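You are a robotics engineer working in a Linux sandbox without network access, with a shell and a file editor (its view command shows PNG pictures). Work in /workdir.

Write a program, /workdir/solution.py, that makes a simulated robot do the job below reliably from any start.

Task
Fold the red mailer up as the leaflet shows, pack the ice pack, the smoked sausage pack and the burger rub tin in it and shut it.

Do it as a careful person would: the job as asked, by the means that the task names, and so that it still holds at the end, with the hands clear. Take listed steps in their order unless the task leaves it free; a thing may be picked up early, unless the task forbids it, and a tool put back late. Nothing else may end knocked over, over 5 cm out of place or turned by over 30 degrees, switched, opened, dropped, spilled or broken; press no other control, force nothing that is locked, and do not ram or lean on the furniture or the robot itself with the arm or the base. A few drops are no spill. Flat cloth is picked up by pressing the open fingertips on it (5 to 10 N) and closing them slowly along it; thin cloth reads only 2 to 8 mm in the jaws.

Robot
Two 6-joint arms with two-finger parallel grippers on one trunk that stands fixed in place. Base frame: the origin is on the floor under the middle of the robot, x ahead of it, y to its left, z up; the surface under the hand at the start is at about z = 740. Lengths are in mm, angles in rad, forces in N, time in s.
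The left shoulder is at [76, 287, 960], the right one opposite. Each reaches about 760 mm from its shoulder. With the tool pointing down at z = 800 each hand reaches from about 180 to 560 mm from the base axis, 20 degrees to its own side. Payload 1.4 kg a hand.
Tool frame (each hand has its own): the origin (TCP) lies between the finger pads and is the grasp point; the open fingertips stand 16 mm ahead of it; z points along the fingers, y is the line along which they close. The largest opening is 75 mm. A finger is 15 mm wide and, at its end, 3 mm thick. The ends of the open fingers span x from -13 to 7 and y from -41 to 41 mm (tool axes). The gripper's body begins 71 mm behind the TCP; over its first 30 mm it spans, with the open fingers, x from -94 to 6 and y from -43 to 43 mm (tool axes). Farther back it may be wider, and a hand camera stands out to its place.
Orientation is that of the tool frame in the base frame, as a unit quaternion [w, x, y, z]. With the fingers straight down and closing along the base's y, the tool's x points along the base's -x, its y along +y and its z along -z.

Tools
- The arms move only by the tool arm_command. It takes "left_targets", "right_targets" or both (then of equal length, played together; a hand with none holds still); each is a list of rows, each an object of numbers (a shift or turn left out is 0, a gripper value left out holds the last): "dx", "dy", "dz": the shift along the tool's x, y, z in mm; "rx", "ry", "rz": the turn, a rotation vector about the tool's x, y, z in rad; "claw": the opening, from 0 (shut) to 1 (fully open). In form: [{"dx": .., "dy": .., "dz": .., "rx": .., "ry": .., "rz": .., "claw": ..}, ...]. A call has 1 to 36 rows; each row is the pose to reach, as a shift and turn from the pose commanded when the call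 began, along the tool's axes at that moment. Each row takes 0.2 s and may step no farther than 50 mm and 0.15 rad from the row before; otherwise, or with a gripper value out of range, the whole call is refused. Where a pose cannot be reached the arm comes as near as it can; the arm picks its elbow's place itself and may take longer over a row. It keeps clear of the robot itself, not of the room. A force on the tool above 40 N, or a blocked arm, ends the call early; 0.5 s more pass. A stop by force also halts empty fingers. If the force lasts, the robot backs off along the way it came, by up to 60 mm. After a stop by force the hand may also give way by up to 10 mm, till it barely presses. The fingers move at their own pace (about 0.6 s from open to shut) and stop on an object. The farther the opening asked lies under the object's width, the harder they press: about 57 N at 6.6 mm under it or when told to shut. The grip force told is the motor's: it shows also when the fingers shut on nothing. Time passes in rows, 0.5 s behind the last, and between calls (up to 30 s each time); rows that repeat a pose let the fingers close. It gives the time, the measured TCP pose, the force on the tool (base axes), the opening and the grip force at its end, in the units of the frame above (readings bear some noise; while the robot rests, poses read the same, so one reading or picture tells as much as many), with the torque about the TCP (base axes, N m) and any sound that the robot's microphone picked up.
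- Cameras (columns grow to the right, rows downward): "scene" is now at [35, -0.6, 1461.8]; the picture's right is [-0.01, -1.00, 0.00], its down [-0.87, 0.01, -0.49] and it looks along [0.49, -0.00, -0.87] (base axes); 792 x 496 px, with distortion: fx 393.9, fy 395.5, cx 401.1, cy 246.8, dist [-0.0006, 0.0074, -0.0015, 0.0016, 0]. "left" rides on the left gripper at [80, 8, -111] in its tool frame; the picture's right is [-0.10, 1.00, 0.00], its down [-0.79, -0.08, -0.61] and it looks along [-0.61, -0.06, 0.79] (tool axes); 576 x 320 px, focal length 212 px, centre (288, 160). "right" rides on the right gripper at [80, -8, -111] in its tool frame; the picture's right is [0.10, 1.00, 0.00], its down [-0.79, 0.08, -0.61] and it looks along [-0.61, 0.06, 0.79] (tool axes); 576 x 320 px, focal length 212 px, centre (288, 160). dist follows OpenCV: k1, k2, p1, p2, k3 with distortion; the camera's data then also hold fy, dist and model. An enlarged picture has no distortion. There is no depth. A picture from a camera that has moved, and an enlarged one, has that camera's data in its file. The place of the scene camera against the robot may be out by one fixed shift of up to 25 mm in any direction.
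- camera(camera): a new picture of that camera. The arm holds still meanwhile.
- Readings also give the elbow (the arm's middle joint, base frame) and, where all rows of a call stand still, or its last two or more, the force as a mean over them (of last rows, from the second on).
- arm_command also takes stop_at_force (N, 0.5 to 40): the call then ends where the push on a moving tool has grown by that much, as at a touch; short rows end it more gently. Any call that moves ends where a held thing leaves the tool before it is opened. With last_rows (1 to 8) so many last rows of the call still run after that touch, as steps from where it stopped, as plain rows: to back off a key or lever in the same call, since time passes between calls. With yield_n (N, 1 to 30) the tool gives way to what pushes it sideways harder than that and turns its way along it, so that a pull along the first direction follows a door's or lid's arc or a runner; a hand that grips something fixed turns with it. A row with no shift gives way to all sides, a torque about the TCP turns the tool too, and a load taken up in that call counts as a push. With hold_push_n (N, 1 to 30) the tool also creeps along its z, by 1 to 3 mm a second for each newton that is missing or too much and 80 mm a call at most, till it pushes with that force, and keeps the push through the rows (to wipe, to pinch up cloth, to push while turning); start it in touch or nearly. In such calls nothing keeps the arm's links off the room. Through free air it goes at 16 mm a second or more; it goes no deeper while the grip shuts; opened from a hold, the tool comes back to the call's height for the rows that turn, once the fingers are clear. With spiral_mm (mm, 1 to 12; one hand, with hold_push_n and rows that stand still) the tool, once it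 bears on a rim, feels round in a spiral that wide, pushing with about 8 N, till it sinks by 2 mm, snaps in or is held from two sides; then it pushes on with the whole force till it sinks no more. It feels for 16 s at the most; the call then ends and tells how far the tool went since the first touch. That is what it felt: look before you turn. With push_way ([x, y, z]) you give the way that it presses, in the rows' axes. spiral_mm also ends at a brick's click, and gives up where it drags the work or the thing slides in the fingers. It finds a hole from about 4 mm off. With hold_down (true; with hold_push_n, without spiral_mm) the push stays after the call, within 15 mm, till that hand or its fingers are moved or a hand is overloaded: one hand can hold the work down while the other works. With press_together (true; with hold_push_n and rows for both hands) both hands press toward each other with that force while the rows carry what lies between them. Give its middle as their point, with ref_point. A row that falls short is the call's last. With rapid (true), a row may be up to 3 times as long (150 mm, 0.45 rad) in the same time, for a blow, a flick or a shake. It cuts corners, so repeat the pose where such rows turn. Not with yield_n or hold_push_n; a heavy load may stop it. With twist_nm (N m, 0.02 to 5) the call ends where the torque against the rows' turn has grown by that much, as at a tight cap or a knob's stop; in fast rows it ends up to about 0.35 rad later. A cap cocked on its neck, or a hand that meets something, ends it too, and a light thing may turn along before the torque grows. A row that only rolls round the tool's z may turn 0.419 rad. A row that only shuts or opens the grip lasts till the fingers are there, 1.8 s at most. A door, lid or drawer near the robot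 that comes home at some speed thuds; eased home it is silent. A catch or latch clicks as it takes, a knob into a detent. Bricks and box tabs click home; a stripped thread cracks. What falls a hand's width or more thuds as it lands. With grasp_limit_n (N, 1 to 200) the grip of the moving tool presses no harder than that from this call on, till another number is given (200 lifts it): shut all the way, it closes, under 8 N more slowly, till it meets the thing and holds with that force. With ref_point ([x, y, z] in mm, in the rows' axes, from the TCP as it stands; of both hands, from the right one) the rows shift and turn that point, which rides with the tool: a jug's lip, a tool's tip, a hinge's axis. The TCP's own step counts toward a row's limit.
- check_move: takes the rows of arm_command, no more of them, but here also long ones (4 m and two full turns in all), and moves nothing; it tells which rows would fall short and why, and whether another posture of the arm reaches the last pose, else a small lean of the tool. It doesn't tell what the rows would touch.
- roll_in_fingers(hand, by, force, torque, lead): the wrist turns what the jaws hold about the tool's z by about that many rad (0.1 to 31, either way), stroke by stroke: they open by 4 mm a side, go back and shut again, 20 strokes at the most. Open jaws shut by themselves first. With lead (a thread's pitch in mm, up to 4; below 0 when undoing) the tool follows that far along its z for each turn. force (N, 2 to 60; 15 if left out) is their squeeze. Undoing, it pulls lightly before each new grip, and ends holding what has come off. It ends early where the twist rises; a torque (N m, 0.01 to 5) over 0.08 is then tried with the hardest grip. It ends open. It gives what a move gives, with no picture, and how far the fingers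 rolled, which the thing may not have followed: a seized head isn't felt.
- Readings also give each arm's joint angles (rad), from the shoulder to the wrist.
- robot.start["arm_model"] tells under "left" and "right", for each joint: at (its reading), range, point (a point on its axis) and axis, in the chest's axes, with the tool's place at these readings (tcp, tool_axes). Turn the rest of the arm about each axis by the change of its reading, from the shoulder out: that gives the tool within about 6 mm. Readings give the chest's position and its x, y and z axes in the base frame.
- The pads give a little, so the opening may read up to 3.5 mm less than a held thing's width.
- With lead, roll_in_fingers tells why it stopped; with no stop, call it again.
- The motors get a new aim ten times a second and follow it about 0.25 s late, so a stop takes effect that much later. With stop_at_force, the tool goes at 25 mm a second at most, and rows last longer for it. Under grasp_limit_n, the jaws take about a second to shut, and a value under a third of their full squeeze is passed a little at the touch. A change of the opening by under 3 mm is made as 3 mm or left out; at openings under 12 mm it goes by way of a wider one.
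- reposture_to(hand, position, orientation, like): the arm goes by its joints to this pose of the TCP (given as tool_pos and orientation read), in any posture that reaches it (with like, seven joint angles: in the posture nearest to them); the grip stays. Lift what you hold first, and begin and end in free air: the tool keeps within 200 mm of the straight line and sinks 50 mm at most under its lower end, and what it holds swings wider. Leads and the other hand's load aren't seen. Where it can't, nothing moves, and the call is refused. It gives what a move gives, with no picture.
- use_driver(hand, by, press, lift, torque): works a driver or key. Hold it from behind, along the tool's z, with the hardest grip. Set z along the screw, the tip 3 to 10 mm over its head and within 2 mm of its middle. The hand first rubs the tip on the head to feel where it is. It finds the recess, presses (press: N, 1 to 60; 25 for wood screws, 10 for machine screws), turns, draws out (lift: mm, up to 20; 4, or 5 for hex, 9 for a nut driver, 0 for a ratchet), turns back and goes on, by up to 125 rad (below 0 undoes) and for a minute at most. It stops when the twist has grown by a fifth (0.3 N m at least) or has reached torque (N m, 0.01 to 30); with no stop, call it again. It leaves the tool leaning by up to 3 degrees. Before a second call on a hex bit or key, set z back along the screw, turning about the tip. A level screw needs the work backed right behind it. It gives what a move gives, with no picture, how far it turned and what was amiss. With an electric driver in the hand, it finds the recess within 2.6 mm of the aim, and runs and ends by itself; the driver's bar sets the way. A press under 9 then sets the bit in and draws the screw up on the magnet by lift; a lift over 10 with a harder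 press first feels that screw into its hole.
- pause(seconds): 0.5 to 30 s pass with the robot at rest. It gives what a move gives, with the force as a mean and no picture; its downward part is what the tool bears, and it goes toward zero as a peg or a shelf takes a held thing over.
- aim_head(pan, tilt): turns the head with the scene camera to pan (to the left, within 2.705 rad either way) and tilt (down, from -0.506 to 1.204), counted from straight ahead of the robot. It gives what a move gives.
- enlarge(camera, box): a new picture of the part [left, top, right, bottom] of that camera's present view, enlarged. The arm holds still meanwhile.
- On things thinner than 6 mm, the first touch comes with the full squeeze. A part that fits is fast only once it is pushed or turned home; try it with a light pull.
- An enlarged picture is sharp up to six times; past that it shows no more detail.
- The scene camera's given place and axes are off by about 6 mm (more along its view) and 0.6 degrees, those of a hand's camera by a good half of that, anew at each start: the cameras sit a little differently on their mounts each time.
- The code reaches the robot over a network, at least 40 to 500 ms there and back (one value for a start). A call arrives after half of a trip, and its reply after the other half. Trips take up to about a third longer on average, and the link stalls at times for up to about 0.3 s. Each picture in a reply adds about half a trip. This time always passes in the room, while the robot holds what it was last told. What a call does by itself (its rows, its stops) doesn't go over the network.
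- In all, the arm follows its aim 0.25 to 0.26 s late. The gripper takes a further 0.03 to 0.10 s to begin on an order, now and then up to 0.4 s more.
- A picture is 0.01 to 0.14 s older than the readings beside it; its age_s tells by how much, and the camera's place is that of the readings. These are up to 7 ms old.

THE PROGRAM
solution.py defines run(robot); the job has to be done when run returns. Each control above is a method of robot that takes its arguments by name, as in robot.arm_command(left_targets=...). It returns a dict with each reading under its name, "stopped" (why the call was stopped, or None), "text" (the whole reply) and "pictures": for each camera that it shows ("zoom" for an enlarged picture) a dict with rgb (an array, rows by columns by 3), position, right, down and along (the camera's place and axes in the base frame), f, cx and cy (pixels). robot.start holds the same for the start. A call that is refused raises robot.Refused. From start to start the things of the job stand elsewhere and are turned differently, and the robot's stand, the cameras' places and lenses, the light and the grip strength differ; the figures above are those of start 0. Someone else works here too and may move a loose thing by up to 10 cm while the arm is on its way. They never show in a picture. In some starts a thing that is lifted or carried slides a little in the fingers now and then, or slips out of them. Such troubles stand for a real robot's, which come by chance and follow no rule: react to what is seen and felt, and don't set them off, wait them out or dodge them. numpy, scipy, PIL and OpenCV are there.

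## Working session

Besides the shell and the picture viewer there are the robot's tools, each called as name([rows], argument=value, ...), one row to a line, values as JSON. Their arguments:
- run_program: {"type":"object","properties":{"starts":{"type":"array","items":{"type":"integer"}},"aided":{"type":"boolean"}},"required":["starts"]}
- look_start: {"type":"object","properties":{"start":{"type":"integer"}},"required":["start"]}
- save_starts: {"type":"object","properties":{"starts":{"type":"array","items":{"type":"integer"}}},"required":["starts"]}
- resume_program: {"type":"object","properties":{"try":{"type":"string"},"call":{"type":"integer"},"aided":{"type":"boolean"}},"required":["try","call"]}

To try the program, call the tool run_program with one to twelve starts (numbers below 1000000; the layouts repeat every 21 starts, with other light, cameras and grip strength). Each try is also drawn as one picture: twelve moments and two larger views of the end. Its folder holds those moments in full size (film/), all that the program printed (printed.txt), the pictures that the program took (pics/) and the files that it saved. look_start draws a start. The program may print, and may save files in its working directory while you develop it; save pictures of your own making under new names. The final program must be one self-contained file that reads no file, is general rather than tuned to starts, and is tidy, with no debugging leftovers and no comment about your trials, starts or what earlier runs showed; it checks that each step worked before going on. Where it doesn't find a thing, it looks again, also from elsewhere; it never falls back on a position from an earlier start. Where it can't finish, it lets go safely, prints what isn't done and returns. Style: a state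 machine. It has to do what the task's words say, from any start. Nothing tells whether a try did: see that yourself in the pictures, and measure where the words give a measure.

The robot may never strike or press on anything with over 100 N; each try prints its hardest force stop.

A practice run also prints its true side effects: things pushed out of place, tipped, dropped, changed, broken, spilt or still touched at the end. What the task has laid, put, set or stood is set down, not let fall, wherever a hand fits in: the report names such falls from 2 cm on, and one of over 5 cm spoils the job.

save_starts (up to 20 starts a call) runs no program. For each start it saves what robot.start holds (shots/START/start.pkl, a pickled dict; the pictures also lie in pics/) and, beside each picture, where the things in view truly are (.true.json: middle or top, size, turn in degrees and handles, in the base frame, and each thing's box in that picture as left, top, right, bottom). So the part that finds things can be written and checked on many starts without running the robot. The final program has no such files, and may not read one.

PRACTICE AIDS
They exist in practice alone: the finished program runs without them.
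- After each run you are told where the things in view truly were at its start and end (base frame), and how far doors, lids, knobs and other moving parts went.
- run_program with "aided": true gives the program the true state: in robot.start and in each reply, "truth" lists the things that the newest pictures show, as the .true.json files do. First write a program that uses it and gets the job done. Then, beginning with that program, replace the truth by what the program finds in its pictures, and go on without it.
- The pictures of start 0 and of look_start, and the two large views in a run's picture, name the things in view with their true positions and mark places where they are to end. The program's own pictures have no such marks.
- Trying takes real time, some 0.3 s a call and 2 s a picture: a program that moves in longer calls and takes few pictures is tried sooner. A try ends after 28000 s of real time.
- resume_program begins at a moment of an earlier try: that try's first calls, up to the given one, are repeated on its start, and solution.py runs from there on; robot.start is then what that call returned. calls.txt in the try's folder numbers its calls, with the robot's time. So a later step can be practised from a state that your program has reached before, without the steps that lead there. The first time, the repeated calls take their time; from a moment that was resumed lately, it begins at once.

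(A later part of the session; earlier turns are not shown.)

```bash
cd /workdir && ls && wc -l src/* dev/* tools/*
```

```text
__pycache__
dev
pics
runs
shots
solution.py
src
start0
tools
    87 src/a_math.py
   121 src/b_arm.py
    56 src/c0_mailer.py
   165 src/c_view.py
   134 src/d_body.py
   167 src/e_hand.py
   250 src/g_job.py
    38 dev/base.py
    22 dev/bot0.py
    47 dev/chk.py
    15 dev/coll.py
    51 dev/dry.py
    55 dev/dry2.py
    45 dev/e1.py
    12 dev/e10.py
    11 dev/e11.py
    21 dev/e12.py
    26 dev/e13.py
    21 dev/e2.py
    29 dev/e3.py
     4 dev/e4.py
    35 dev/e5.py
    21 dev/e6.py
    17 dev/e7.py
    21 dev/e8.py
    29 dev/e9.py
    42 dev/flat.py
    84 dev/h2.py
    27 dev/harness.py
    21 dev/mk12.py
     1 dev/n.py
     6 dev/off.py
    16 dev/q0.py
    16 dev/q12.py
    16 dev/q5.py
     8 dev/reach.py
    55 dev/s1.py
    68 dev/s2.py
    88 dev/s3.py
   132 dev/s4.py
    28 dev/s5.py
    43 dev/s6.py
    15 dev/s7.py
    22 dev/s8.py
    10 dev/scan.py
     1 dev/stages.py
     1 dev/t0.py
     1 dev/t12.py
     1 dev/t5.py
    48 dev/x.py
     2 tools/last.sh
     7 tools/mk.sh
     8 tools/mk2.sh
     8 tools/mont.py
  2275 total
```

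```bash
cd /workdir && cat src/e_hand.py src/g_job.py
```

```text
# ---------------------------------------------------------------- a hand at the mailer

TIP = vec(0, 0, 16)                 # between the fingertips, in the tool's frame
HEEL = vec(6, 0, 16)                # the fingertips' corner on the camera's side
PALM = vec(6, 0, -71)               # the palm's edge on the camera's side
ACROSS = rz(-90) @ DOWN             # fingers down, closing along U, camera outward


class Spot:
    """The tool's point `at` on a place of the mailer's frame, with the tool's axes, opening and push."""

    def __init__(self, place, R, at=TIP, width=None, force=(0, 0, 0), lever=None):
        self.place, self.R, self.at = vec(*place), R, vec(*at)
        self.width, self.force, self.lever = width, vec(*force), lever

    def but(self, by=(0, 0, 0), **changes):
        spot = copy(self)
        spot.__dict__.update(changes)
        spot.place = spot.place + by
        return spot

    def free(self, by=(0, 0, 0), **changes):
        return self.but(by, force=np.zeros(3), **changes)

    def drawn_back(self, length, **changes):
        return self.free(-self.R[:, 2] * length, **changes)


class Flap:
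    """A panel that turns about a crease, with the tool's axes that point at it when it stands upright."""

    def __init__(self, hinge, out, length, R):
        self.hinge, self.out, self.length, self.upright = vec(*hinge), out, length, R
        self.axis = np.cross(out, UP)
        self.inward = -np.sign(R[:, 1] @ out)

    def R(self, turn):
        return expm(self.axis * np.radians(turn)) @ self.upright

    def way(self, angle):
        return self.out * cosd(angle) + UP * sind(angle)

    def point(self, angle, r=None):
        return self.hinge + UP * CARD / 2 + self.way(angle) * (self.length if r is None else r)

    def inner_tip(self, width):
        return TIP + V * self.inward * width / 2

    def outer_pad(self, width, depth):
        return HEEL - V * self.inward * width / 2 + depth * self.upright[2]

    def gripped(self, angle, r, width=0, force=(0, 0, 0)):
        return Spot(self.point(angle, r), self.R(angle - 90), HEEL, width, force)


class Hand:
    """One hand at work. Spots are given as for the left hand; the right hand mirrors them."""

    def __init__(self, body, mailer, name):
        self.body, self.mailer, self.name = body, mailer, name
        self.mirror = np.diag([1.0, SIDE[name], 1.0])
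        self.parking = Pose([230, SIDE[name] * 470, 1000], rz(-SIDE[name] * 20) @ DOWN)

    def goal(self, spot):
        M, frame = self.mirror, self.mailer.pose
        R = M @ spot.R @ M
        return Goal(frame * Pose(M @ spot.place - R @ M @ spot.at, R), spot.width, frame.R @ M @ spot.force,
                    M @ (spot.at if spot.lever is None else spot.lever))

    def place(self, at=TIP):
        return self.mirror @ self.mailer.pose.inv()(self.body.pose(self.name)(self.mirror @ at))

    def angle(self, panel):
        return self.mailer.angles[self.name + " " + panel]

    def width(self):
        return self.body.width(self.name)

    def aimed(self):
        return self.body.goal[self.name].pose

    def move(self, *spots, step=20, rest=0, **options):
        goals = [self.goal(s) if isinstance(s, Spot) else s for s in spots]
        return self.body.move(step, rest, **{self.name: goals}, **options)

    def wait(self, rows):
        self.move(self.body.goal[self.name], rest=rows)

    def jaws(self, width, rest=2, **options):
        goal = copy(self.body.goal[self.name])
        goal.width = width
        self.move(goal, rest=rest, **options)

    def settle(self):
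        self.body.settle(**{self.name: self.aimed()})

    def let_go(self, width, back, lean=0):
        """Take the push off, open, and draw back along the fingers."""
        pose = self.aimed()
        self.move(pose, step=12)
        self.jaws(width)
        self.move(Pose(pose.p - pose.R[:, 2] * back, ry(-lean) @ pose.R), step=25)

    def park(self, width=None):
        pose = self.aimed()
        high = pose.shifted(0, SIDE[self.name] * 50, max(0.0, TABLE + 130 - pose.p[2]))
        self.move(high, Goal(self.parking, width), step=45)

    def sweep(self, path, legs, step=14, most=2.0, tries=3):
        """Push a panel along path(angle); the soft arm's lag tells how much more or less force that takes."""
        gain, arm = 1.0, self.body.arm[self.name]
        for k, leg in enumerate(legs + [legs[-1][-1:]] * tries):
            spots = [path(angle) for angle in leg]
            self.move(*[s.but(force=s.force * gain) for s in spots], step=step)
            end = spots[-1]
            lag = (end.place - self.place(end.at)) @ unit(end.force)
            self.note("sweep %d lag %.1f f %.1f" % (leg[-1], lag, gain * np.linalg.norm(end.force)), end.at)
            if k >= len(legs) - 1 and lag < 1.5:
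                break
            point = self.body.pose(self.name)(self.mirror @ end.at)
            levers = self.mailer.pose.R @ self.mirror @ unit(end.force) @ arm.jacobian(self.body.joints(self.name), point)[1][:3]
            give = (levers ** 2 / Arm.STIFFNESS).sum()
            gain = np.clip(gain + 0.8 * lag / give / np.linalg.norm(end.force), 0.4, most)
        return lag

    def stroke(self, flap, angle, top, press=20, squeeze=12):
        """Bend a flat flap up: one fingertip stands behind its crease, the other catches its edge and rolls up."""
        at, middle, start = flap.inner_tip(75), flap.inner_tip(8), flap.R(-2)
        spot = Spot(flap.hinge + flap.out * min(-3, flap.length * cosd(angle) - 71) + UP * 2.3, start, at, 75)
        above = [spot.but(UP * 90)] if self.place(at)[2] > 70 else []
        self.move(*above, spot.but(UP * (9 + flap.length * sind(angle))), step=40)
        self.settle()
        self.move(spot, spot.but(force=-UP * 9, lever=middle), step=8)
        self.move(spot.but(at=flap.inner_tip(37 + flap.length * cosd(angle) / 2), width=30, force=-UP * 9, lever=middle),
                  step=6, rest=3, grasp_limit_n=7)
        at = flap.inner_tip(self.width())
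        self.note("shut", at)
        spot = Spot(self.place(at), start, at, 30, -UP * press, middle)
        self.move(spot, step=6)
        self.move(spot.but(width=26, force=spot.force - flap.out * squeeze * 0.2), step=6, rest=2, grasp_limit_n=squeeze)
        spot = spot.but(width=26, force=spot.force - flap.out * squeeze * 0.4, lever=None)
        self.move(spot.but(R=flap.R(3)), spot.but(R=flap.R(top + 2)), step=10, rest=15)
        self.note("top", at)
        self.move(spot.but(R=flap.R(top + 2), width=75), spot.but(R=flap.R(top), width=75, force=-UP * 3), step=10, rest=2)
        spot = spot.free(at=flap.inner_tip(75), width=75)
        self.move(spot.but(UP * 25, R=flap.R(top * 0.9)), spot.but(UP * 60 + flap.out * 5, R=flap.R(5)))

    def grab(self, flap, angle, turn):
        """Take a raised flap by its faces, righting it as the jaws shut. Gives the fingertips' distance from the crease."""
        R, depth = flap.R(turn), min(24, (flap.point(angle)[2] - 5) / cosd(turn))

        def jam(a):
            return 3 + depth / np.tan(np.radians(a - turn))

        wide = jam(angle) + 16
        spot = Spot(flap.point(angle), R, flap.outer_pad(wide, depth), wide)
        self.move(spot.but(flap.way(turn) * 5).drawn_back(depth + 20), step=30)
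        self.settle()
        self.move(spot.but(flap.way(turn) * 5), spot, step=10)
        self.move(spot.but(at=flap.outer_pad(jam(angle), depth), width=0), step=10, rest=1, grasp_limit_n=15)
        self.note("jam")
        self.move(*[Spot(flap.point(a), R, flap.outer_pad(jam(a), depth), 0, -UP * 2)
                    for a in np.linspace(angle, 90 + turn, 7)[1:]], step=10, rest=2, grasp_limit_n=30)
        self.note("grab")
        return flap.length - depth


# ---------------------------------------------------------------- the job

class Mailer:
    """What is known of the mailer: its frame and the angles of its creases."""

    def __init__(self):
        self.pose = None
        self.angles = dict.fromkeys(PANELS, 0.0)


WORK = Pose([372, 0, TABLE], np.eye(3))
FRONT_FLAT = Flap((-66.5, 50, 0), -U, 67.6, ACROSS)
FRONT = Flap((-66.5, 50, 0), -U, 67.6, rx(-15) @ ACROSS)
FRONT_SWING = Flap((-66.5, 55, 0), -U, 67.6, rx(-25) @ ACROSS)
FRONT_HOLD = Flap((-66.5, 80, 0), -U, 67.6, rx(-44) @ ACROSS)
INNER_FLAT = Flap((-12, 183.1, 0), V, 65.7, DOWN)
INNER = Flap((-12, 183.1, 0), V, 65.7, ry(-40) @ DOWN)
STRADDLE = ry(-42) @ DOWN


def on_back(angle, s, v):
    """A point on the outside of the back wall and the lid, s from the floor."""
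    return vec(66.5 + s * cosd(angle) + 1.4 * sind(angle), v, 1.4 + s * sind(angle) - 1.4 * cosd(angle))


def on_side(outer, inner, r, u):
    """A point of the inner wall, r from its crease, with the two walls at these slopes."""
    v, z = vec(108.2, 1.4) + sum(length * vec(cosd(a), sind(a))
                                 for length, a in ((68, outer), (6.9, (outer + inner) / 2), (r, inner)))
    return vec(u, v, z)


def side_normal(slope):
    return vec(0, -sind(slope), cosd(slope))


class Job:
    def __init__(self, robot):
        self.robot, self.body, self.mailer = robot, Body(robot), Mailer()
        self.left, self.right = (Hand(self.body, self.mailer, name) for name in HANDS)

    def lift_front(self):
        for _ in range(2):
            self.left.stroke(FRONT_FLAT, self.mailer.angles["front"], 36)
            self.look(self.left)

    def grip_front(self):
        hand = self.left
        r = hand.grab(FRONT, self.mailer.angles["front"], -15)
        hand.move(*[FRONT.gripped(a, r, force=-UP * 5) for a in (80, 90, 100, 116)], step=12, rest=20)
        hand.note("turned")
        hand.move(*[FRONT.gripped(a, r, force=-UP) for a in (100, 85, 72)], step=12, rest=1)

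    def carry(self):
        hand = self.left
        for k in range(2):
            self.look()
            grip = self.mailer.pose.inv() * (hand.aimed() if k else self.body.pose("left"))
            hand.move((WORK * grip).shifted(0, 0, 1 - k), step=15, rest=1)
        self.look()

    def regrip_front(self, flap, angle):
        hand = self.left
        hand.move(hand.aimed(), step=12)
        hand.jaws(24)
        hand.move(flap.gripped(angle, 42, 24), step=15)
        hand.jaws(0, 4, grasp_limit_n=200)
        hand.note("regrip")

    def crease_back(self):
        """The right hand pins the back wall, the left swings the floor up against it."""
        self.regrip_front(FRONT_SWING, 70)
        pin = Spot((108, 55, 2), rx(-32) @ ACROSS, HEEL, 0)
        self.right.move(pin.but(UP * 120), pin.but(UP * 12), step=40)
        self.right.move(pin, pin.but(force=-UP * 28), step=8)

        def swung(floor, push):
            wall = 72 + 0.5 * floor
            hinge = vec(66.5 - 133 * cosd(floor), 55, 1.4 + 133 * sind(floor))
            force = push * vec(sind(floor), 0, cosd(floor)) + push * floor / 50 * vec(cosd(floor), 0, -sind(floor))
            return Spot(hinge + 42 * FRONT_SWING.way(wall), FRONT_SWING.R(wall - 90), HEEL, 0, force)

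        self.left.move(swung(0, 0), swung(15, 1.5), swung(30, 2), swung(45, 2.5), swung(60, 3), swung(72, 3), step=15, rest=15)
        self.left.note("swung")
        self.left.move(swung(55, 1), swung(38, 0), step=15)
        self.right.move(pin, pin.but((0, 10, 15)), step=10)
        self.right.move(pin.but((0, 130, 110)), step=40)
        self.left.move(*[swung(a, 0) for a in (25, 12, 0)], step=15)
        self.look()
        self.regrip_front(FRONT_HOLD, 66)
        self.left.move(FRONT_HOLD.gripped(90, 40, 0, -UP * 4), FRONT_HOLD.gripped(90, 40, 0, -UP * 16), step=12)
        self.left.note("down")
        self.look()

    def fold_ear(self, hand, end, wall):
        """Push an ear of the back wall (end 1) or of the front wall (end -1) far round, so that it stays in."""
        lean = ry(end * (90 - wall))

        def spot(angle, gap=0):
            way, normal = lean @ vec(-end * sind(angle), cosd(angle), 0), lean @ vec(-end * cosd(angle), -sind(angle), 0)
            place = vec(end * 66.5, 105, 0) + lean @ UP * 32 + 42 * way - (gap + (2 if end > 0 else 6)) * normal
            if end > 0:
                R = rz(0.38 * angle) @ rx(-54) @ DOWN
            else:
                R = rx(-12 - 0.16 * angle) @ rz(50 - 0.4 * angle) @ DOWN
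            return Spot(place, R, HEEL if end > 0 else TIP, 0, (0.8 + angle / 110) * normal)

        start = spot(0, 14).free()
        hand.move(start.but((0, 60, 45) if end > 0 else (0, 10, 70)), start, step=40)
        hand.sweep(spot, [[10, 30, 50, 70, 90], [125, 159]], 15)
        hand.wait(12)
        hand.note("ear")
        clear = spot(78, 8).free()
        hand.move(spot(120).but(force=spot(120).force / 2), spot(98).free(), clear, clear.but((0, 60, 55)), step=25)

    def first_ear(self):
        self.fold_ear(self.right, -1, 90)
        self.look()

    def raise_back(self):
        def behind(angle, force):
            s, v = np.interp(angle, (20, 60), (135, 105)), np.interp(angle, (25, 60), (108, 76))
            R = rz(np.interp(angle, (20, 45, 90), (12, 4, -5))) @ rx(-56) @ DOWN
            return Spot(on_back(angle, s, v), R, vec(6 * sind(angle), -3 * cosd(angle), 16), 0,
                        force * vec(-sind(angle), 0, cosd(angle)))

        hand, angle = self.right, self.mailer.angles["back"]
        start = behind(angle, 0).but(-UP * 25)
        hand.move(start.but((0, 95, 80)), start.but((0, 75, 0)), step=40)
        hand.move(start, step=20)
        hand.note("under")
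        hand.sweep(lambda a: behind(a, 1.5 + a / 40), [[angle + 5, 45, 60], [75, 90], [100, 108]], 18, 1.6, 2)
        hand.wait(15)
        hand.note("swept")
        self.look()
        hand.move(behind(90, 2), behind(70, 0), behind(50, 0).but(V * 15), step=18)
        hand.move(behind(50, 0).but(V * 110), step=30)
        self.look()

    def second_ear(self):
        self.fold_ear(self.right, 1, self.mailer.angles["back"] - 3)
        self.look()

    def change_hands(self):
        hold = FRONT_SWING.gripped(90, 42, 36)
        self.right.move(hold.drawn_back(90).but(V * 30), hold.drawn_back(45), step=35)
        self.right.move(hold, step=15)
        self.right.jaws(0, 4, grasp_limit_n=200)
        self.right.move(FRONT_SWING.gripped(90, 42, 0, -UP * 16), step=10)
        self.right.note("holds")
        self.left.let_go(30, 70, 14)
        self.left.move(Spot((-20, 230, 130), rx(-45) @ rz(-45) @ DOWN, width=0), step=45)
        self.look()

    def left_ears(self):
        self.fold_ear(self.left, 1, self.mailer.angles["back"] - 3)
        self.fold_ear(self.left, -1, 90)
        self.look()

    def clamp(self):
        """The left hand takes over: its palm keeps the front ear down, and its jaws shut on both ears."""
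        def behind(angle, force):
            R = rz(np.interp(angle, (40, 90), (24, 0))) @ rx(-56) @ DOWN
            return Spot(on_back(angle, 212, 68), R, HEEL, 0, force * vec(-sind(angle), 0, cosd(angle)))

        holder, pusher = self.left, self.right
        spot = Spot((20, 105, 4), STRADDLE, HEEL, 45)
        holder.move(spot.but((-10, 25, 115)), spot.but((-5, 0, 75)), step=30)
        holder.settle()
        holder.move(spot.but(UP * 12), step=15)
        holder.move(spot.but(width=30), spot.but(width=30, force=-UP * 20, lever=PALM), step=8, rest=1)
        holder.note("palm", HEEL)
        pusher.let_go(30, 70, 14)
        self.look()
        angle = self.mailer.angles["back"]
        start = behind(angle - 14, 0)
        pusher.move(Spot((-20, 230, 160), rx(-45) @ rz(-45) @ DOWN, width=0), start.but((0, 130, 25)), step=45)
        pusher.move(start, step=30)
        pusher.note("behind")
        pusher.sweep(lambda a: behind(a, 0.3 + a / 90), [[angle, 80], [93]], 18)
        holder.jaws(0, 5, grasp_limit_n=200)
        holder.note("clamped", HEEL)
        pusher.move(behind(82, 0), behind(82, 0).but(V * 150), step=25)
        self.look()

    def flatten_wing(self, hand):
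        """A wing that stands forward would be in the side wall's way."""
        spot = Spot((66, 140, 145), ry(-56) @ DOWN, TIP, 0)
        hand.move(spot.but((-45, 75, 20), R=rz(45) @ rx(-50) @ DOWN), spot.but((-35, 0, 0)), step=40)
        hand.move(spot, spot.but(U * 20, force=U * 1.5), step=10, rest=15)
        hand.note("flat")
        hand.move(spot.but((-25, 0, 0)), spot.but((-60, 90, -20), R=ry(-40) @ DOWN), step=30)
        self.look()

    def lift_side(self, hand):
        hand.stroke(INNER_FLAT, 0, 42, 16, 9)
        self.look(hand)

    def raise_side(self, hand):
        angle = hand.angle("top") + hand.angle("inner")
        r = hand.grab(INNER, angle, angle - 48)

        def held(outer, inner, force):
            return Spot(on_side(outer, inner, r, INNER.hinge[0]), INNER.R(inner - 90), HEEL, 0, force)

        hand.move(held(0, 80, -UP * 2), held(0, 100, -UP * 2), step=12, rest=10)
        hand.note("bent")
        hand.sweep(lambda a: held(a, 116, side_normal(a) * (0.3 + a / 40)), [[15, 30, 45], [60, 75], [88]], 12, tries=2)
        hand.wait(15)
        hand.note("swung")
        hand.move(held(75, 105, side_normal(75)), held(52, 105, UP * 0), step=12, rest=1)
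        hand.let_go(50, 45)
        self.look(hand)

    def roll_side(self, hand):
        outer = hand.angle("outer")
        inner = outer + hand.angle("top") + hand.angle("inner")

        def pushing(outer, inner, force, gap=0):
            return Spot(on_side(outer, inner, 40, 12) - side_normal(inner) * (2 + gap), STRADDLE, vec(6, -37.5, 16), 75,
                        force * side_normal(inner))

        start = pushing(outer, inner, 0, 12)
        hand.move(start.but((-20, 10, 40)), start, step=25)
        for outer, inner, force in ((75, 130, 1), (85, 150, 2), (88, 170, 3), (88, 190, 3), (88, 210, 3), (88, 225, 3)):
            hand.move(pushing(outer, inner, force), step=10, rest=1)
            hand.note("roll", vec(6, -37.5, 16))
        for width, v, z in ((52, 103, 32), (40, 104, 22), (28, 104.7, 18)):
            hand.move(Spot((20, v, z), STRADDLE, HEEL, width, -UP * 2), step=8, rest=2, grasp_limit_n=60)
            hand.note("squeeze", HEEL)
        for width in (18, 14, 10):
            hand.jaws(width, 3)
            hand.note("squeeze", HEEL)

    def lock_side(self, hand):
        clicks = self.body.clicks
        for z, force in ((10, 4), (7, 14), (6, 22), (6, 28), (6, 32), (6, 35)):
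            hand.move(Spot((24, 104.7, z), STRADDLE, HEEL, None, -UP * force, PALM), step=8, rest=2)
            hand.note("press", HEEL)
            if self.body.clicks > clicks:
                break
        hand.move(Spot((24, 104.7, 6), STRADDLE, HEEL, None, -UP * 15, PALM), step=8, rest=2)
        self.look()

    def unclamp(self, hand):
        hand.let_go(45, 70)
        hand.move(Spot((-30, 180, 110), ry(-20) @ DOWN), step=30)
        self.look()
```

```bash
cd /workdir && cat src/a_math.py src/b_arm.py src/c0_mailer.py src/d_body.py
```

```text
from copy import copy

import cv2
import numpy as np
from scipy.ndimage import gaussian_filter, map_coordinates
from scipy.spatial.transform import Rotation

TABLE = 740.0                 # height of the work top
HANDS = ("left", "right")
SIDE = {"left": 1, "right": -1}
DOWN = np.diag([-1.0, 1.0, -1.0])


# ---------------------------------------------------------------- rotations

def vec(*a):
    return np.array(a, float)


def unit(v):
    v = np.asarray(v, float)
    return v / np.linalg.norm(v)


def expm(w):
    return cv2.Rodrigues(np.asarray(w, float))[0]


def logm(R):
    return Rotation.from_matrix(R).as_rotvec()


def rx(deg):
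    return expm([np.radians(deg), 0, 0])


def ry(deg):
    return expm([0, np.radians(deg), 0])


def rz(deg):
    return expm([0, 0, np.radians(deg)])


def sind(deg):
    return np.sin(np.radians(deg))


def cosd(deg):
    return np.cos(np.radians(deg))


def wrap(deg, period=360.0):
    return (deg + period / 2) % period - period / 2


def quat_matrix(q):
    return Rotation.from_quat([q[1], q[2], q[3], q[0]]).as_matrix()


class Pose:
    """A rigid frame: place p and axes R."""

    def __init__(self, p, R):
        self.p, self.R = np.asarray(p, float), np.asarray(R, float)

    def __mul__(self, other):
        return Pose(self.p + self.R @ other.p, self.R @ other.R)

    def __call__(self, points):
        return np.asarray(points, float) @ self.R.T + self.p

    def inv(self):
        return Pose(-self.R.T @ self.p, self.R.T)

    def shifted(self, *d):
        return Pose(self.p + np.ravel(d), self.R)

    def moved(self, x):
        """Shifted by x[:3] and turned by x[3:] about its own origin, in the outer axes."""
        return Pose(self.p + x[:3], expm(x[3:]) @ self.R)

    def minus(self, other):
        return np.r_[self.p - other.p, logm(self.R @ other.R.T)]

    def yaw(self):
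        return np.degrees(np.arctan2(self.R[1, 0], self.R[0, 0]))


# ---------------------------------------------------------------- arm model

JOINTS = [0, 1, 3, 4, 5, 6]
MID_POSTURE = vec(0.5, 0.9, 1.3, 0.7, 1.57, 0.0)


class OutOfReach(Exception):
    pass


class Arm:
    """Kinematics of one arm, and a model of how far it lies from its readings."""

    # spread of the error terms: joint offsets, joint gains, sag, camera mount, base shift
    SPREAD = np.r_[np.radians([2, 4, 4, 4, 3, 3]), np.radians([2, 1.5, 1.5, 1, 1, 1]),
                   np.radians([0.3, 0.4, 0.6, 0.6]), [3, 3, 3], np.radians([0.4] * 3), [18, 18, 3]]
    PLAY = np.radians([0.15, 0.12, 0.15, 0.25, 0.3, 0.3])
    STIFFNESS = vec(80, 80, 80, 10, 10, 10) * 1000      # N mm for each rad

    def __init__(self, name, start):
        model, chest = start["arm_model"][name], np.array(start["chest position"])
        self.name = name
        self.q0 = np.array(model["at"])[JOINTS]
        self.limits = np.array(model["range"])[JOINTS]
        self.points = np.array(model["point"])[JOINTS] + chest
        self.axes = np.array([unit(a) for a in np.array(model["axis"])[JOINTS]])
        self.tool0 = Pose(np.array(model["tcp"]) + chest,
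                          Rotation.from_matrix(np.array(model["tool_axes"]).T).as_matrix())
        self.base = self.points[0]
        self.terms = np.zeros(len(self.SPREAD))
        self.sightings = []
        self.tip_sightings = []

    def chain(self, q):
        R, t, axes, points = np.eye(3), np.zeros(3), [], []
        for axis, point, turn in zip(self.axes, self.points, q - self.q0):
            axes.append(R @ axis)
            points.append(R @ point + t)
            r = expm(axis * turn)
            t, R = t + R @ (point - r @ point), R @ r
        return Pose(t, R) * self.tool0, np.array(axes), np.array(points)

    def fk(self, q):
        return self.chain(q)[0]

    def jacobian(self, q, at=None):
        tool, axes, points = self.chain(q)
        at = tool.p if at is None else at
        return tool, np.vstack([np.cross(axes, at - points).T, axes.T])

    def ik(self, goal, q=MID_POSTURE, limited=True):
        """Joint angles for a pose, and how far (mm) they miss it."""
        q, weight = np.array(q, float), vec(1, 1, 1, 200, 200, 200)
        for _ in range(60):
            tool, J = self.jacobian(q)
            miss = np.r_[goal.p - tool.p, cv2.Rodrigues(goal.R @ tool.R.T)[0].ravel()] * weight
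            if np.linalg.norm(miss) < 0.05:
                break
            J = J * weight[:, None]
            step = np.linalg.solve(J.T @ J + 25 * np.eye(6), J.T @ miss)
            q += step * min(1.0, 0.4 / np.abs(step).max())
            if limited:
                q = np.clip(q, self.limits[:, 0], self.limits[:, 1])
        return q, np.linalg.norm(miss)

    def features(self, q):
        """The joints' errors are features(q) @ terms[:16]."""
        tool, axes, points = self.chain(q)
        masses = [(1.0, (points[1] + points[2]) / 2, 2), (1.0, (points[2] + points[3]) / 2, 3),
                  (0.4, points[4], 4), (0.4, points[5], 5), (0.6, tool([-35, 0, -85]), 6)]
        load = [sum(0.0098 * m * (axes[j][1] * (c - points[j])[0] - axes[j][0] * (c - points[j])[1])
                    for m, c, last in masses if j < last) for j in range(6)]
        return np.hstack([np.eye(6), np.diag(q - MID_POSTURE), np.diag(load)[:, 1:5]])

    def true_pose(self, q, read):
        """Where the tool really is, given the joint angles and the pose that it reads."""
        real = self.fk(q + self.features(q) @ self.terms[:16])
        return (real * self.fk(q).inv() * read).shifted(self.terms[22:25])

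    def aim(self, goal, q, wrench):
        """The pose to command, with its joint angles, so that the tool gets to goal and pushes with wrench."""
        real, miss = self.ik(goal.shifted(-self.terms[22:25]), q, limited=False)
        if miss > 3:
            raise OutOfReach("the %s arm is too short" % self.name)
        q = real.copy()
        for _ in range(2):
            q = real - self.features(q) @ self.terms[:16]
        q += wrench @ self.jacobian(real)[1] / self.STIFFNESS
        return self.fk(q), q

    def true_mount(self, mount):
        return mount.moved(self.terms[16:22])

    def calibrate(self):
        """Fit the error terms to the camera poses and the fingertips that were seen."""
        for round_ in range(5):
            A, b = np.diag(self.SPREAD ** -2.0), -self.terms / self.SPREAD ** 2
            for q, read, mount, seen, spread in self.sightings:
                tool, F = self.true_pose(q, read), self.features(q)
                camera = tool * self.true_mount(mount)
                J = self.jacobian(q + F @ self.terms[:16], camera.p - self.terms[22:25])[1]
                H = np.hstack([J @ F, np.kron(np.eye(2), tool.R), np.eye(6)[:, :3]])
                W = np.linalg.inv(spread + (J * self.PLAY ** 2) @ J.T)
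                miss = seen.minus(camera)
                if round_ > 1:
                    W = W / (1 + miss @ W @ miss / 15)
                A, b = A + H.T @ W @ H, b + H.T @ W @ miss
            for lens, mount, tips, pixels in self.tip_sightings:
                def project(x):
                    return lens.at(mount.moved(x)).project(tips).ravel()
                H = np.zeros((pixels.size, len(b)))
                H[:, 16:22] = slopes(project, self.terms[16:22], [0.1] * 3 + [1e-3] * 3)
                A, b = A + H.T @ H / 0.5, b + H.T @ (pixels.ravel() - project(self.terms[16:22])) / 0.5
            self.terms = self.terms + np.linalg.solve(A, b)


def slopes(f, x, steps):
    base = f(x)
    return np.stack([(f(x + h * e) - base) / h for h, e in zip(steps, np.eye(len(x)))], 1)


# ---------------------------------------------------------------- the mailer
# Mailer frame: origin in the middle of the floor, on the table; U to the lid, V to the left.

U, V, UP = np.eye(3)
CARD = 2.8


class Panel:
    """A flat piece of the blank that hangs on its parent by a crease."""

    def __init__(self, parent, hinge, out, outline):
        self.parent, self.hinge, self.out = parent, vec(*hinge, CARD / 2), out
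        self.axis = np.cross(out, UP)
        self.outline = np.array([(u, v, CARD / 2) for u, v in outline], float)

    def turned(self, angle):
        R = expm(self.axis * np.radians(angle))
        return Pose(self.hinge - R @ self.hinge, R)


def make_panels():
    def both_sides(half):
        return half + [(u, -v) for u, v in half[::-1] if v]

    panels = {
        "floor": Panel(None, (0, 0), U, both_sides([(-66.5, 108.2), (66.5, 108.2)])),
        "front": Panel("floor", (-66.5, 0), -U, both_sides([(-123.5, 0), (-127, 8), (-134.1, 11), (-134.1, 105), (-66.5, 105)])),
        "back": Panel("floor", (66.5, 0), U, both_sides([(66.5, 105), (134.9, 105)])),
        "lid": Panel("back", (134.9, 0), U, both_sides([(134.9, 97.5), (264.2, 97.5)])),
        "tuck": Panel("lid", (264.2, 0), U, both_sides([(264.2, 92.1), (303.7, 92.1), (312.1, 90.4), (319.3, 85.6),
                                                        (324, 78.4), (325.7, 70)]))}
    ear = [(70, 105), (70, 163), (74.5, 167.2), (116.7, 167.2), (130, 142), (132.7, 105)]
    wing = [(137.8, 97.5), (139.5, 107.5), (146, 120), (159.5, 134.3), (174, 145.5), (192, 155.8), (236.8, 155.8),
            (256.6, 97.5)]
    for hand, s in SIDE.items():
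        for name, parent, outline in (
                ("front ear", "front", [(-u, v) for u, v in ear]),
                ("back ear", "back", ear),
                ("outer", "floor", [(-67.9, 108.2), (-67.9, 176.2), (67.9, 176.2), (67.9, 108.2)]),
                ("top", hand + " outer", [(-66, 176.2), (-66, 183.1), (66, 183.1), (66, 176.2)]),
                ("inner", hand + " top", [(-63.5, 183.1), (-60.4, 248.8), (60.4, 248.8), (63.5, 183.1)]),
                ("wing", "lid", wing)):
            panels[hand + " " + name] = Panel(parent, (0, s * outline[0][1]), s * V, [(u, s * v) for u, v in outline])
    return panels


PANELS = make_panels()


def panel_pose(name, angles):
    """Takes points of the flat blank to where that panel holds them, with the creases at these angles."""
    panel = PANELS[name]
    own = panel.turned(angles.get(name, 0.0))
    return own if panel.parent is None else panel_pose(panel.parent, angles) * own


# ---------------------------------------------------------------- moving and looking

class Goal:
    """A pose of the tool, its opening in mm, and the force with which its point `at` pushes there."""

    def __init__(self, pose, width=None, force=(0, 0, 0), at=(0, 0, 0)):
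        self.pose, self.width = pose, width
        self.wrench = np.r_[force, np.cross(pose.R @ at, force)].astype(float)


class Body:
    """The robot, moved by the tools' true poses."""

    def __init__(self, robot):
        self.robot = robot
        self.reading = robot.start
        self.arm = {h: Arm(h, robot.start) for h in HANDS}
        self.command = {h: self.read(h) for h in HANDS}
        self.posture = {h: self.joints(h) for h in HANDS}
        self.goal = {h: Goal(self.pose(h), self.width(h)) for h in HANDS}
        self.clicks = 0
        self.head_turn, self.head_shift = np.eye(3), np.zeros(3)

    def read(self, hand):
        return Pose(self.reading[hand + "_tool_pos"], quat_matrix(self.reading[hand + "_orientation"]))

    def joints(self, hand):
        return np.array(self.reading[hand + "_joint angles"])[JOINTS]

    def pose(self, hand):
        return self.arm[hand].true_pose(self.joints(hand), self.read(hand))

    def width(self, hand):
        return self.reading[hand + "_grip_width"]

    def recalibrate(self, hand):
        arm = self.arm[hand]
        arm.calibrate()
        self.goal[hand].pose = arm.true_pose(self.posture[hand], self.command[hand])

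    def move(self, step=30.0, rest=0, **paths):
        """Lead the hands through their goals (or poses), together, by at most step mm a row."""
        options = {k: paths.pop(k) for k in list(paths) if k not in HANDS}
        paths = {h: p if isinstance(p, list) else [p] for h, p in paths.items()}
        rows, now, q = {h: [] for h in paths}, dict(self.goal), dict(self.posture)
        for leg in range(max(map(len, paths.values()))):
            ends = {h: p[min(leg, len(p) - 1)] for h, p in paths.items()}
            ends = {h: copy(e) if isinstance(e, Goal) else Goal(e) for h, e in ends.items()}
            ways = {h: ends[h].pose.minus(now[h].pose) for h in paths}
            count = max(max(np.linalg.norm(w[:3]) / step, np.linalg.norm(w[3:]) / min(0.12, step / 100),
                            np.linalg.norm(ends[h].wrench[:3] - now[h].wrench[:3]) / 5) for h, w in ways.items())
            count = max(1, int(np.ceil(count)))
            for h, end in ends.items():
                if end.width is None:
                    end.width = now[h].width
                for t in np.arange(1, count + 1) / count:
                    between = Goal(now[h].pose.moved(ways[h] * t), now[h].width + (end.width - now[h].width) * t)
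                    between.wrench = now[h].wrench + (end.wrench - now[h].wrench) * t
                    aim, q[h] = self.arm[h].aim(between.pose, q[h], between.wrench)
                    rows[h].append((aim, q[h], between))
                now[h] = end
        rows = {h: r + r[-1:] * rest for h, r in self.refined(rows).items()}
        total = len(next(iter(rows.values())))
        return all(self.send({h: r[first:first + 36] for h, r in rows.items()}, options) for first in range(0, total, 36))

    def refined(self, rows):
        """The rows, with more of them wherever a step would be too long for the robot."""
        last, fine = dict(self.command), {h: [] for h in rows}
        for together in zip(*rows.values()):
            ways = {h: row[0].minus(last[h]) for h, row in zip(rows, together)}
            count = int(max(max(np.linalg.norm(w[:3]) / 48, np.linalg.norm(w[3:]) / 0.145) for w in ways.values())) + 1
            for h, (aim, q, goal) in zip(rows, together):
                fine[h] += [(last[h].moved(ways[h] * k / count), q, goal) for k in range(1, count + 1)]
                last[h] = aim
        return fine

    def send(self, rows, options):
        targets = {}
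        for h, poses in rows.items():
            targets[h + "_targets"] = []
            for pose, _, goal in poses:
                local = self.command[h].inv() * pose
                row = dict(zip(("dx", "dy", "dz", "rx", "ry", "rz"), map(float, np.r_[local.p, logm(local.R)])))
                targets[h + "_targets"].append(dict(row, claw=float(np.clip(goal.width / 75, 0, 1))))
        verdict = self.robot.check_move(**targets)["text"]
        if "short" in verdict:
            raise OutOfReach(verdict)
        self.reading = self.robot.arm_command(**targets, **options)
        short = self.reading["stopped"] or "out of reach" in self.reading["text"]
        self.clicks += self.reading["text"].partition("heard")[2].split("\n")[0].count("click")
        for h, poses in rows.items():
            self.command[h], self.posture[h], self.goal[h] = poses[-1]
        if short:
            held = {h: self.goal[h] for h in HANDS if h not in rows}
            for h in HANDS:
                self.command[h], self.posture[h] = self.read(h), self.joints(h)
                self.goal[h] = Goal(self.pose(h), self.goal[h].width)
            if held:
                self.move(10, **held, **{h: self.goal[h] for h in rows})
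        return not short

    def settle(self, **goals):
        """Take out what the joints' friction leaves between the free hands and their goals."""
        for _ in range(3):
            misses = {h: g.minus(self.pose(h)) for h, g in goals.items()}
            misses = {h: m for h, m in misses.items() if np.linalg.norm(m[:3]) > 1.5}
            if not misses:
                return
            self.move(**{h: self.goal[h].pose.shifted(np.clip(0.7 * m[:3], -6, 6)) for h, m in misses.items()})

    def scene(self, around=None):
        """A picture of the scene camera, enlarged on the given points if any."""
        if around is None:
            picture = self.robot.camera(camera="scene")["pictures"]["scene"]
        else:
            pixels = self.whole.project(np.asarray(around, float))
            size = np.array(self.whole.rgb.shape[1::-1])
            low, high = np.clip(pixels.min(0) - 8, 0, size - 40), np.clip(pixels.max(0) + 8, 40, size)
            picture = self.robot.enlarge(camera="scene", box=[int(v) for v in np.r_[low, high]])["pictures"]["zoom"]
        view = View.of(picture)
        view.pose = Pose(view.pose.p + self.head_shift, view.pose.R @ self.head_turn)
        if around is None:
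            self.whole = view
        return view

    def hand_view(self, hand):
        """A picture of a hand's camera, at the camera's true pose."""
        view = View.of(self.robot.camera(camera=hand)["pictures"][hand])
        mount = self.read(hand).inv() * view.pose
        view = view.at(self.pose(hand) * self.arm[hand].true_mount(mount))
        view.mount = mount
        return view
```

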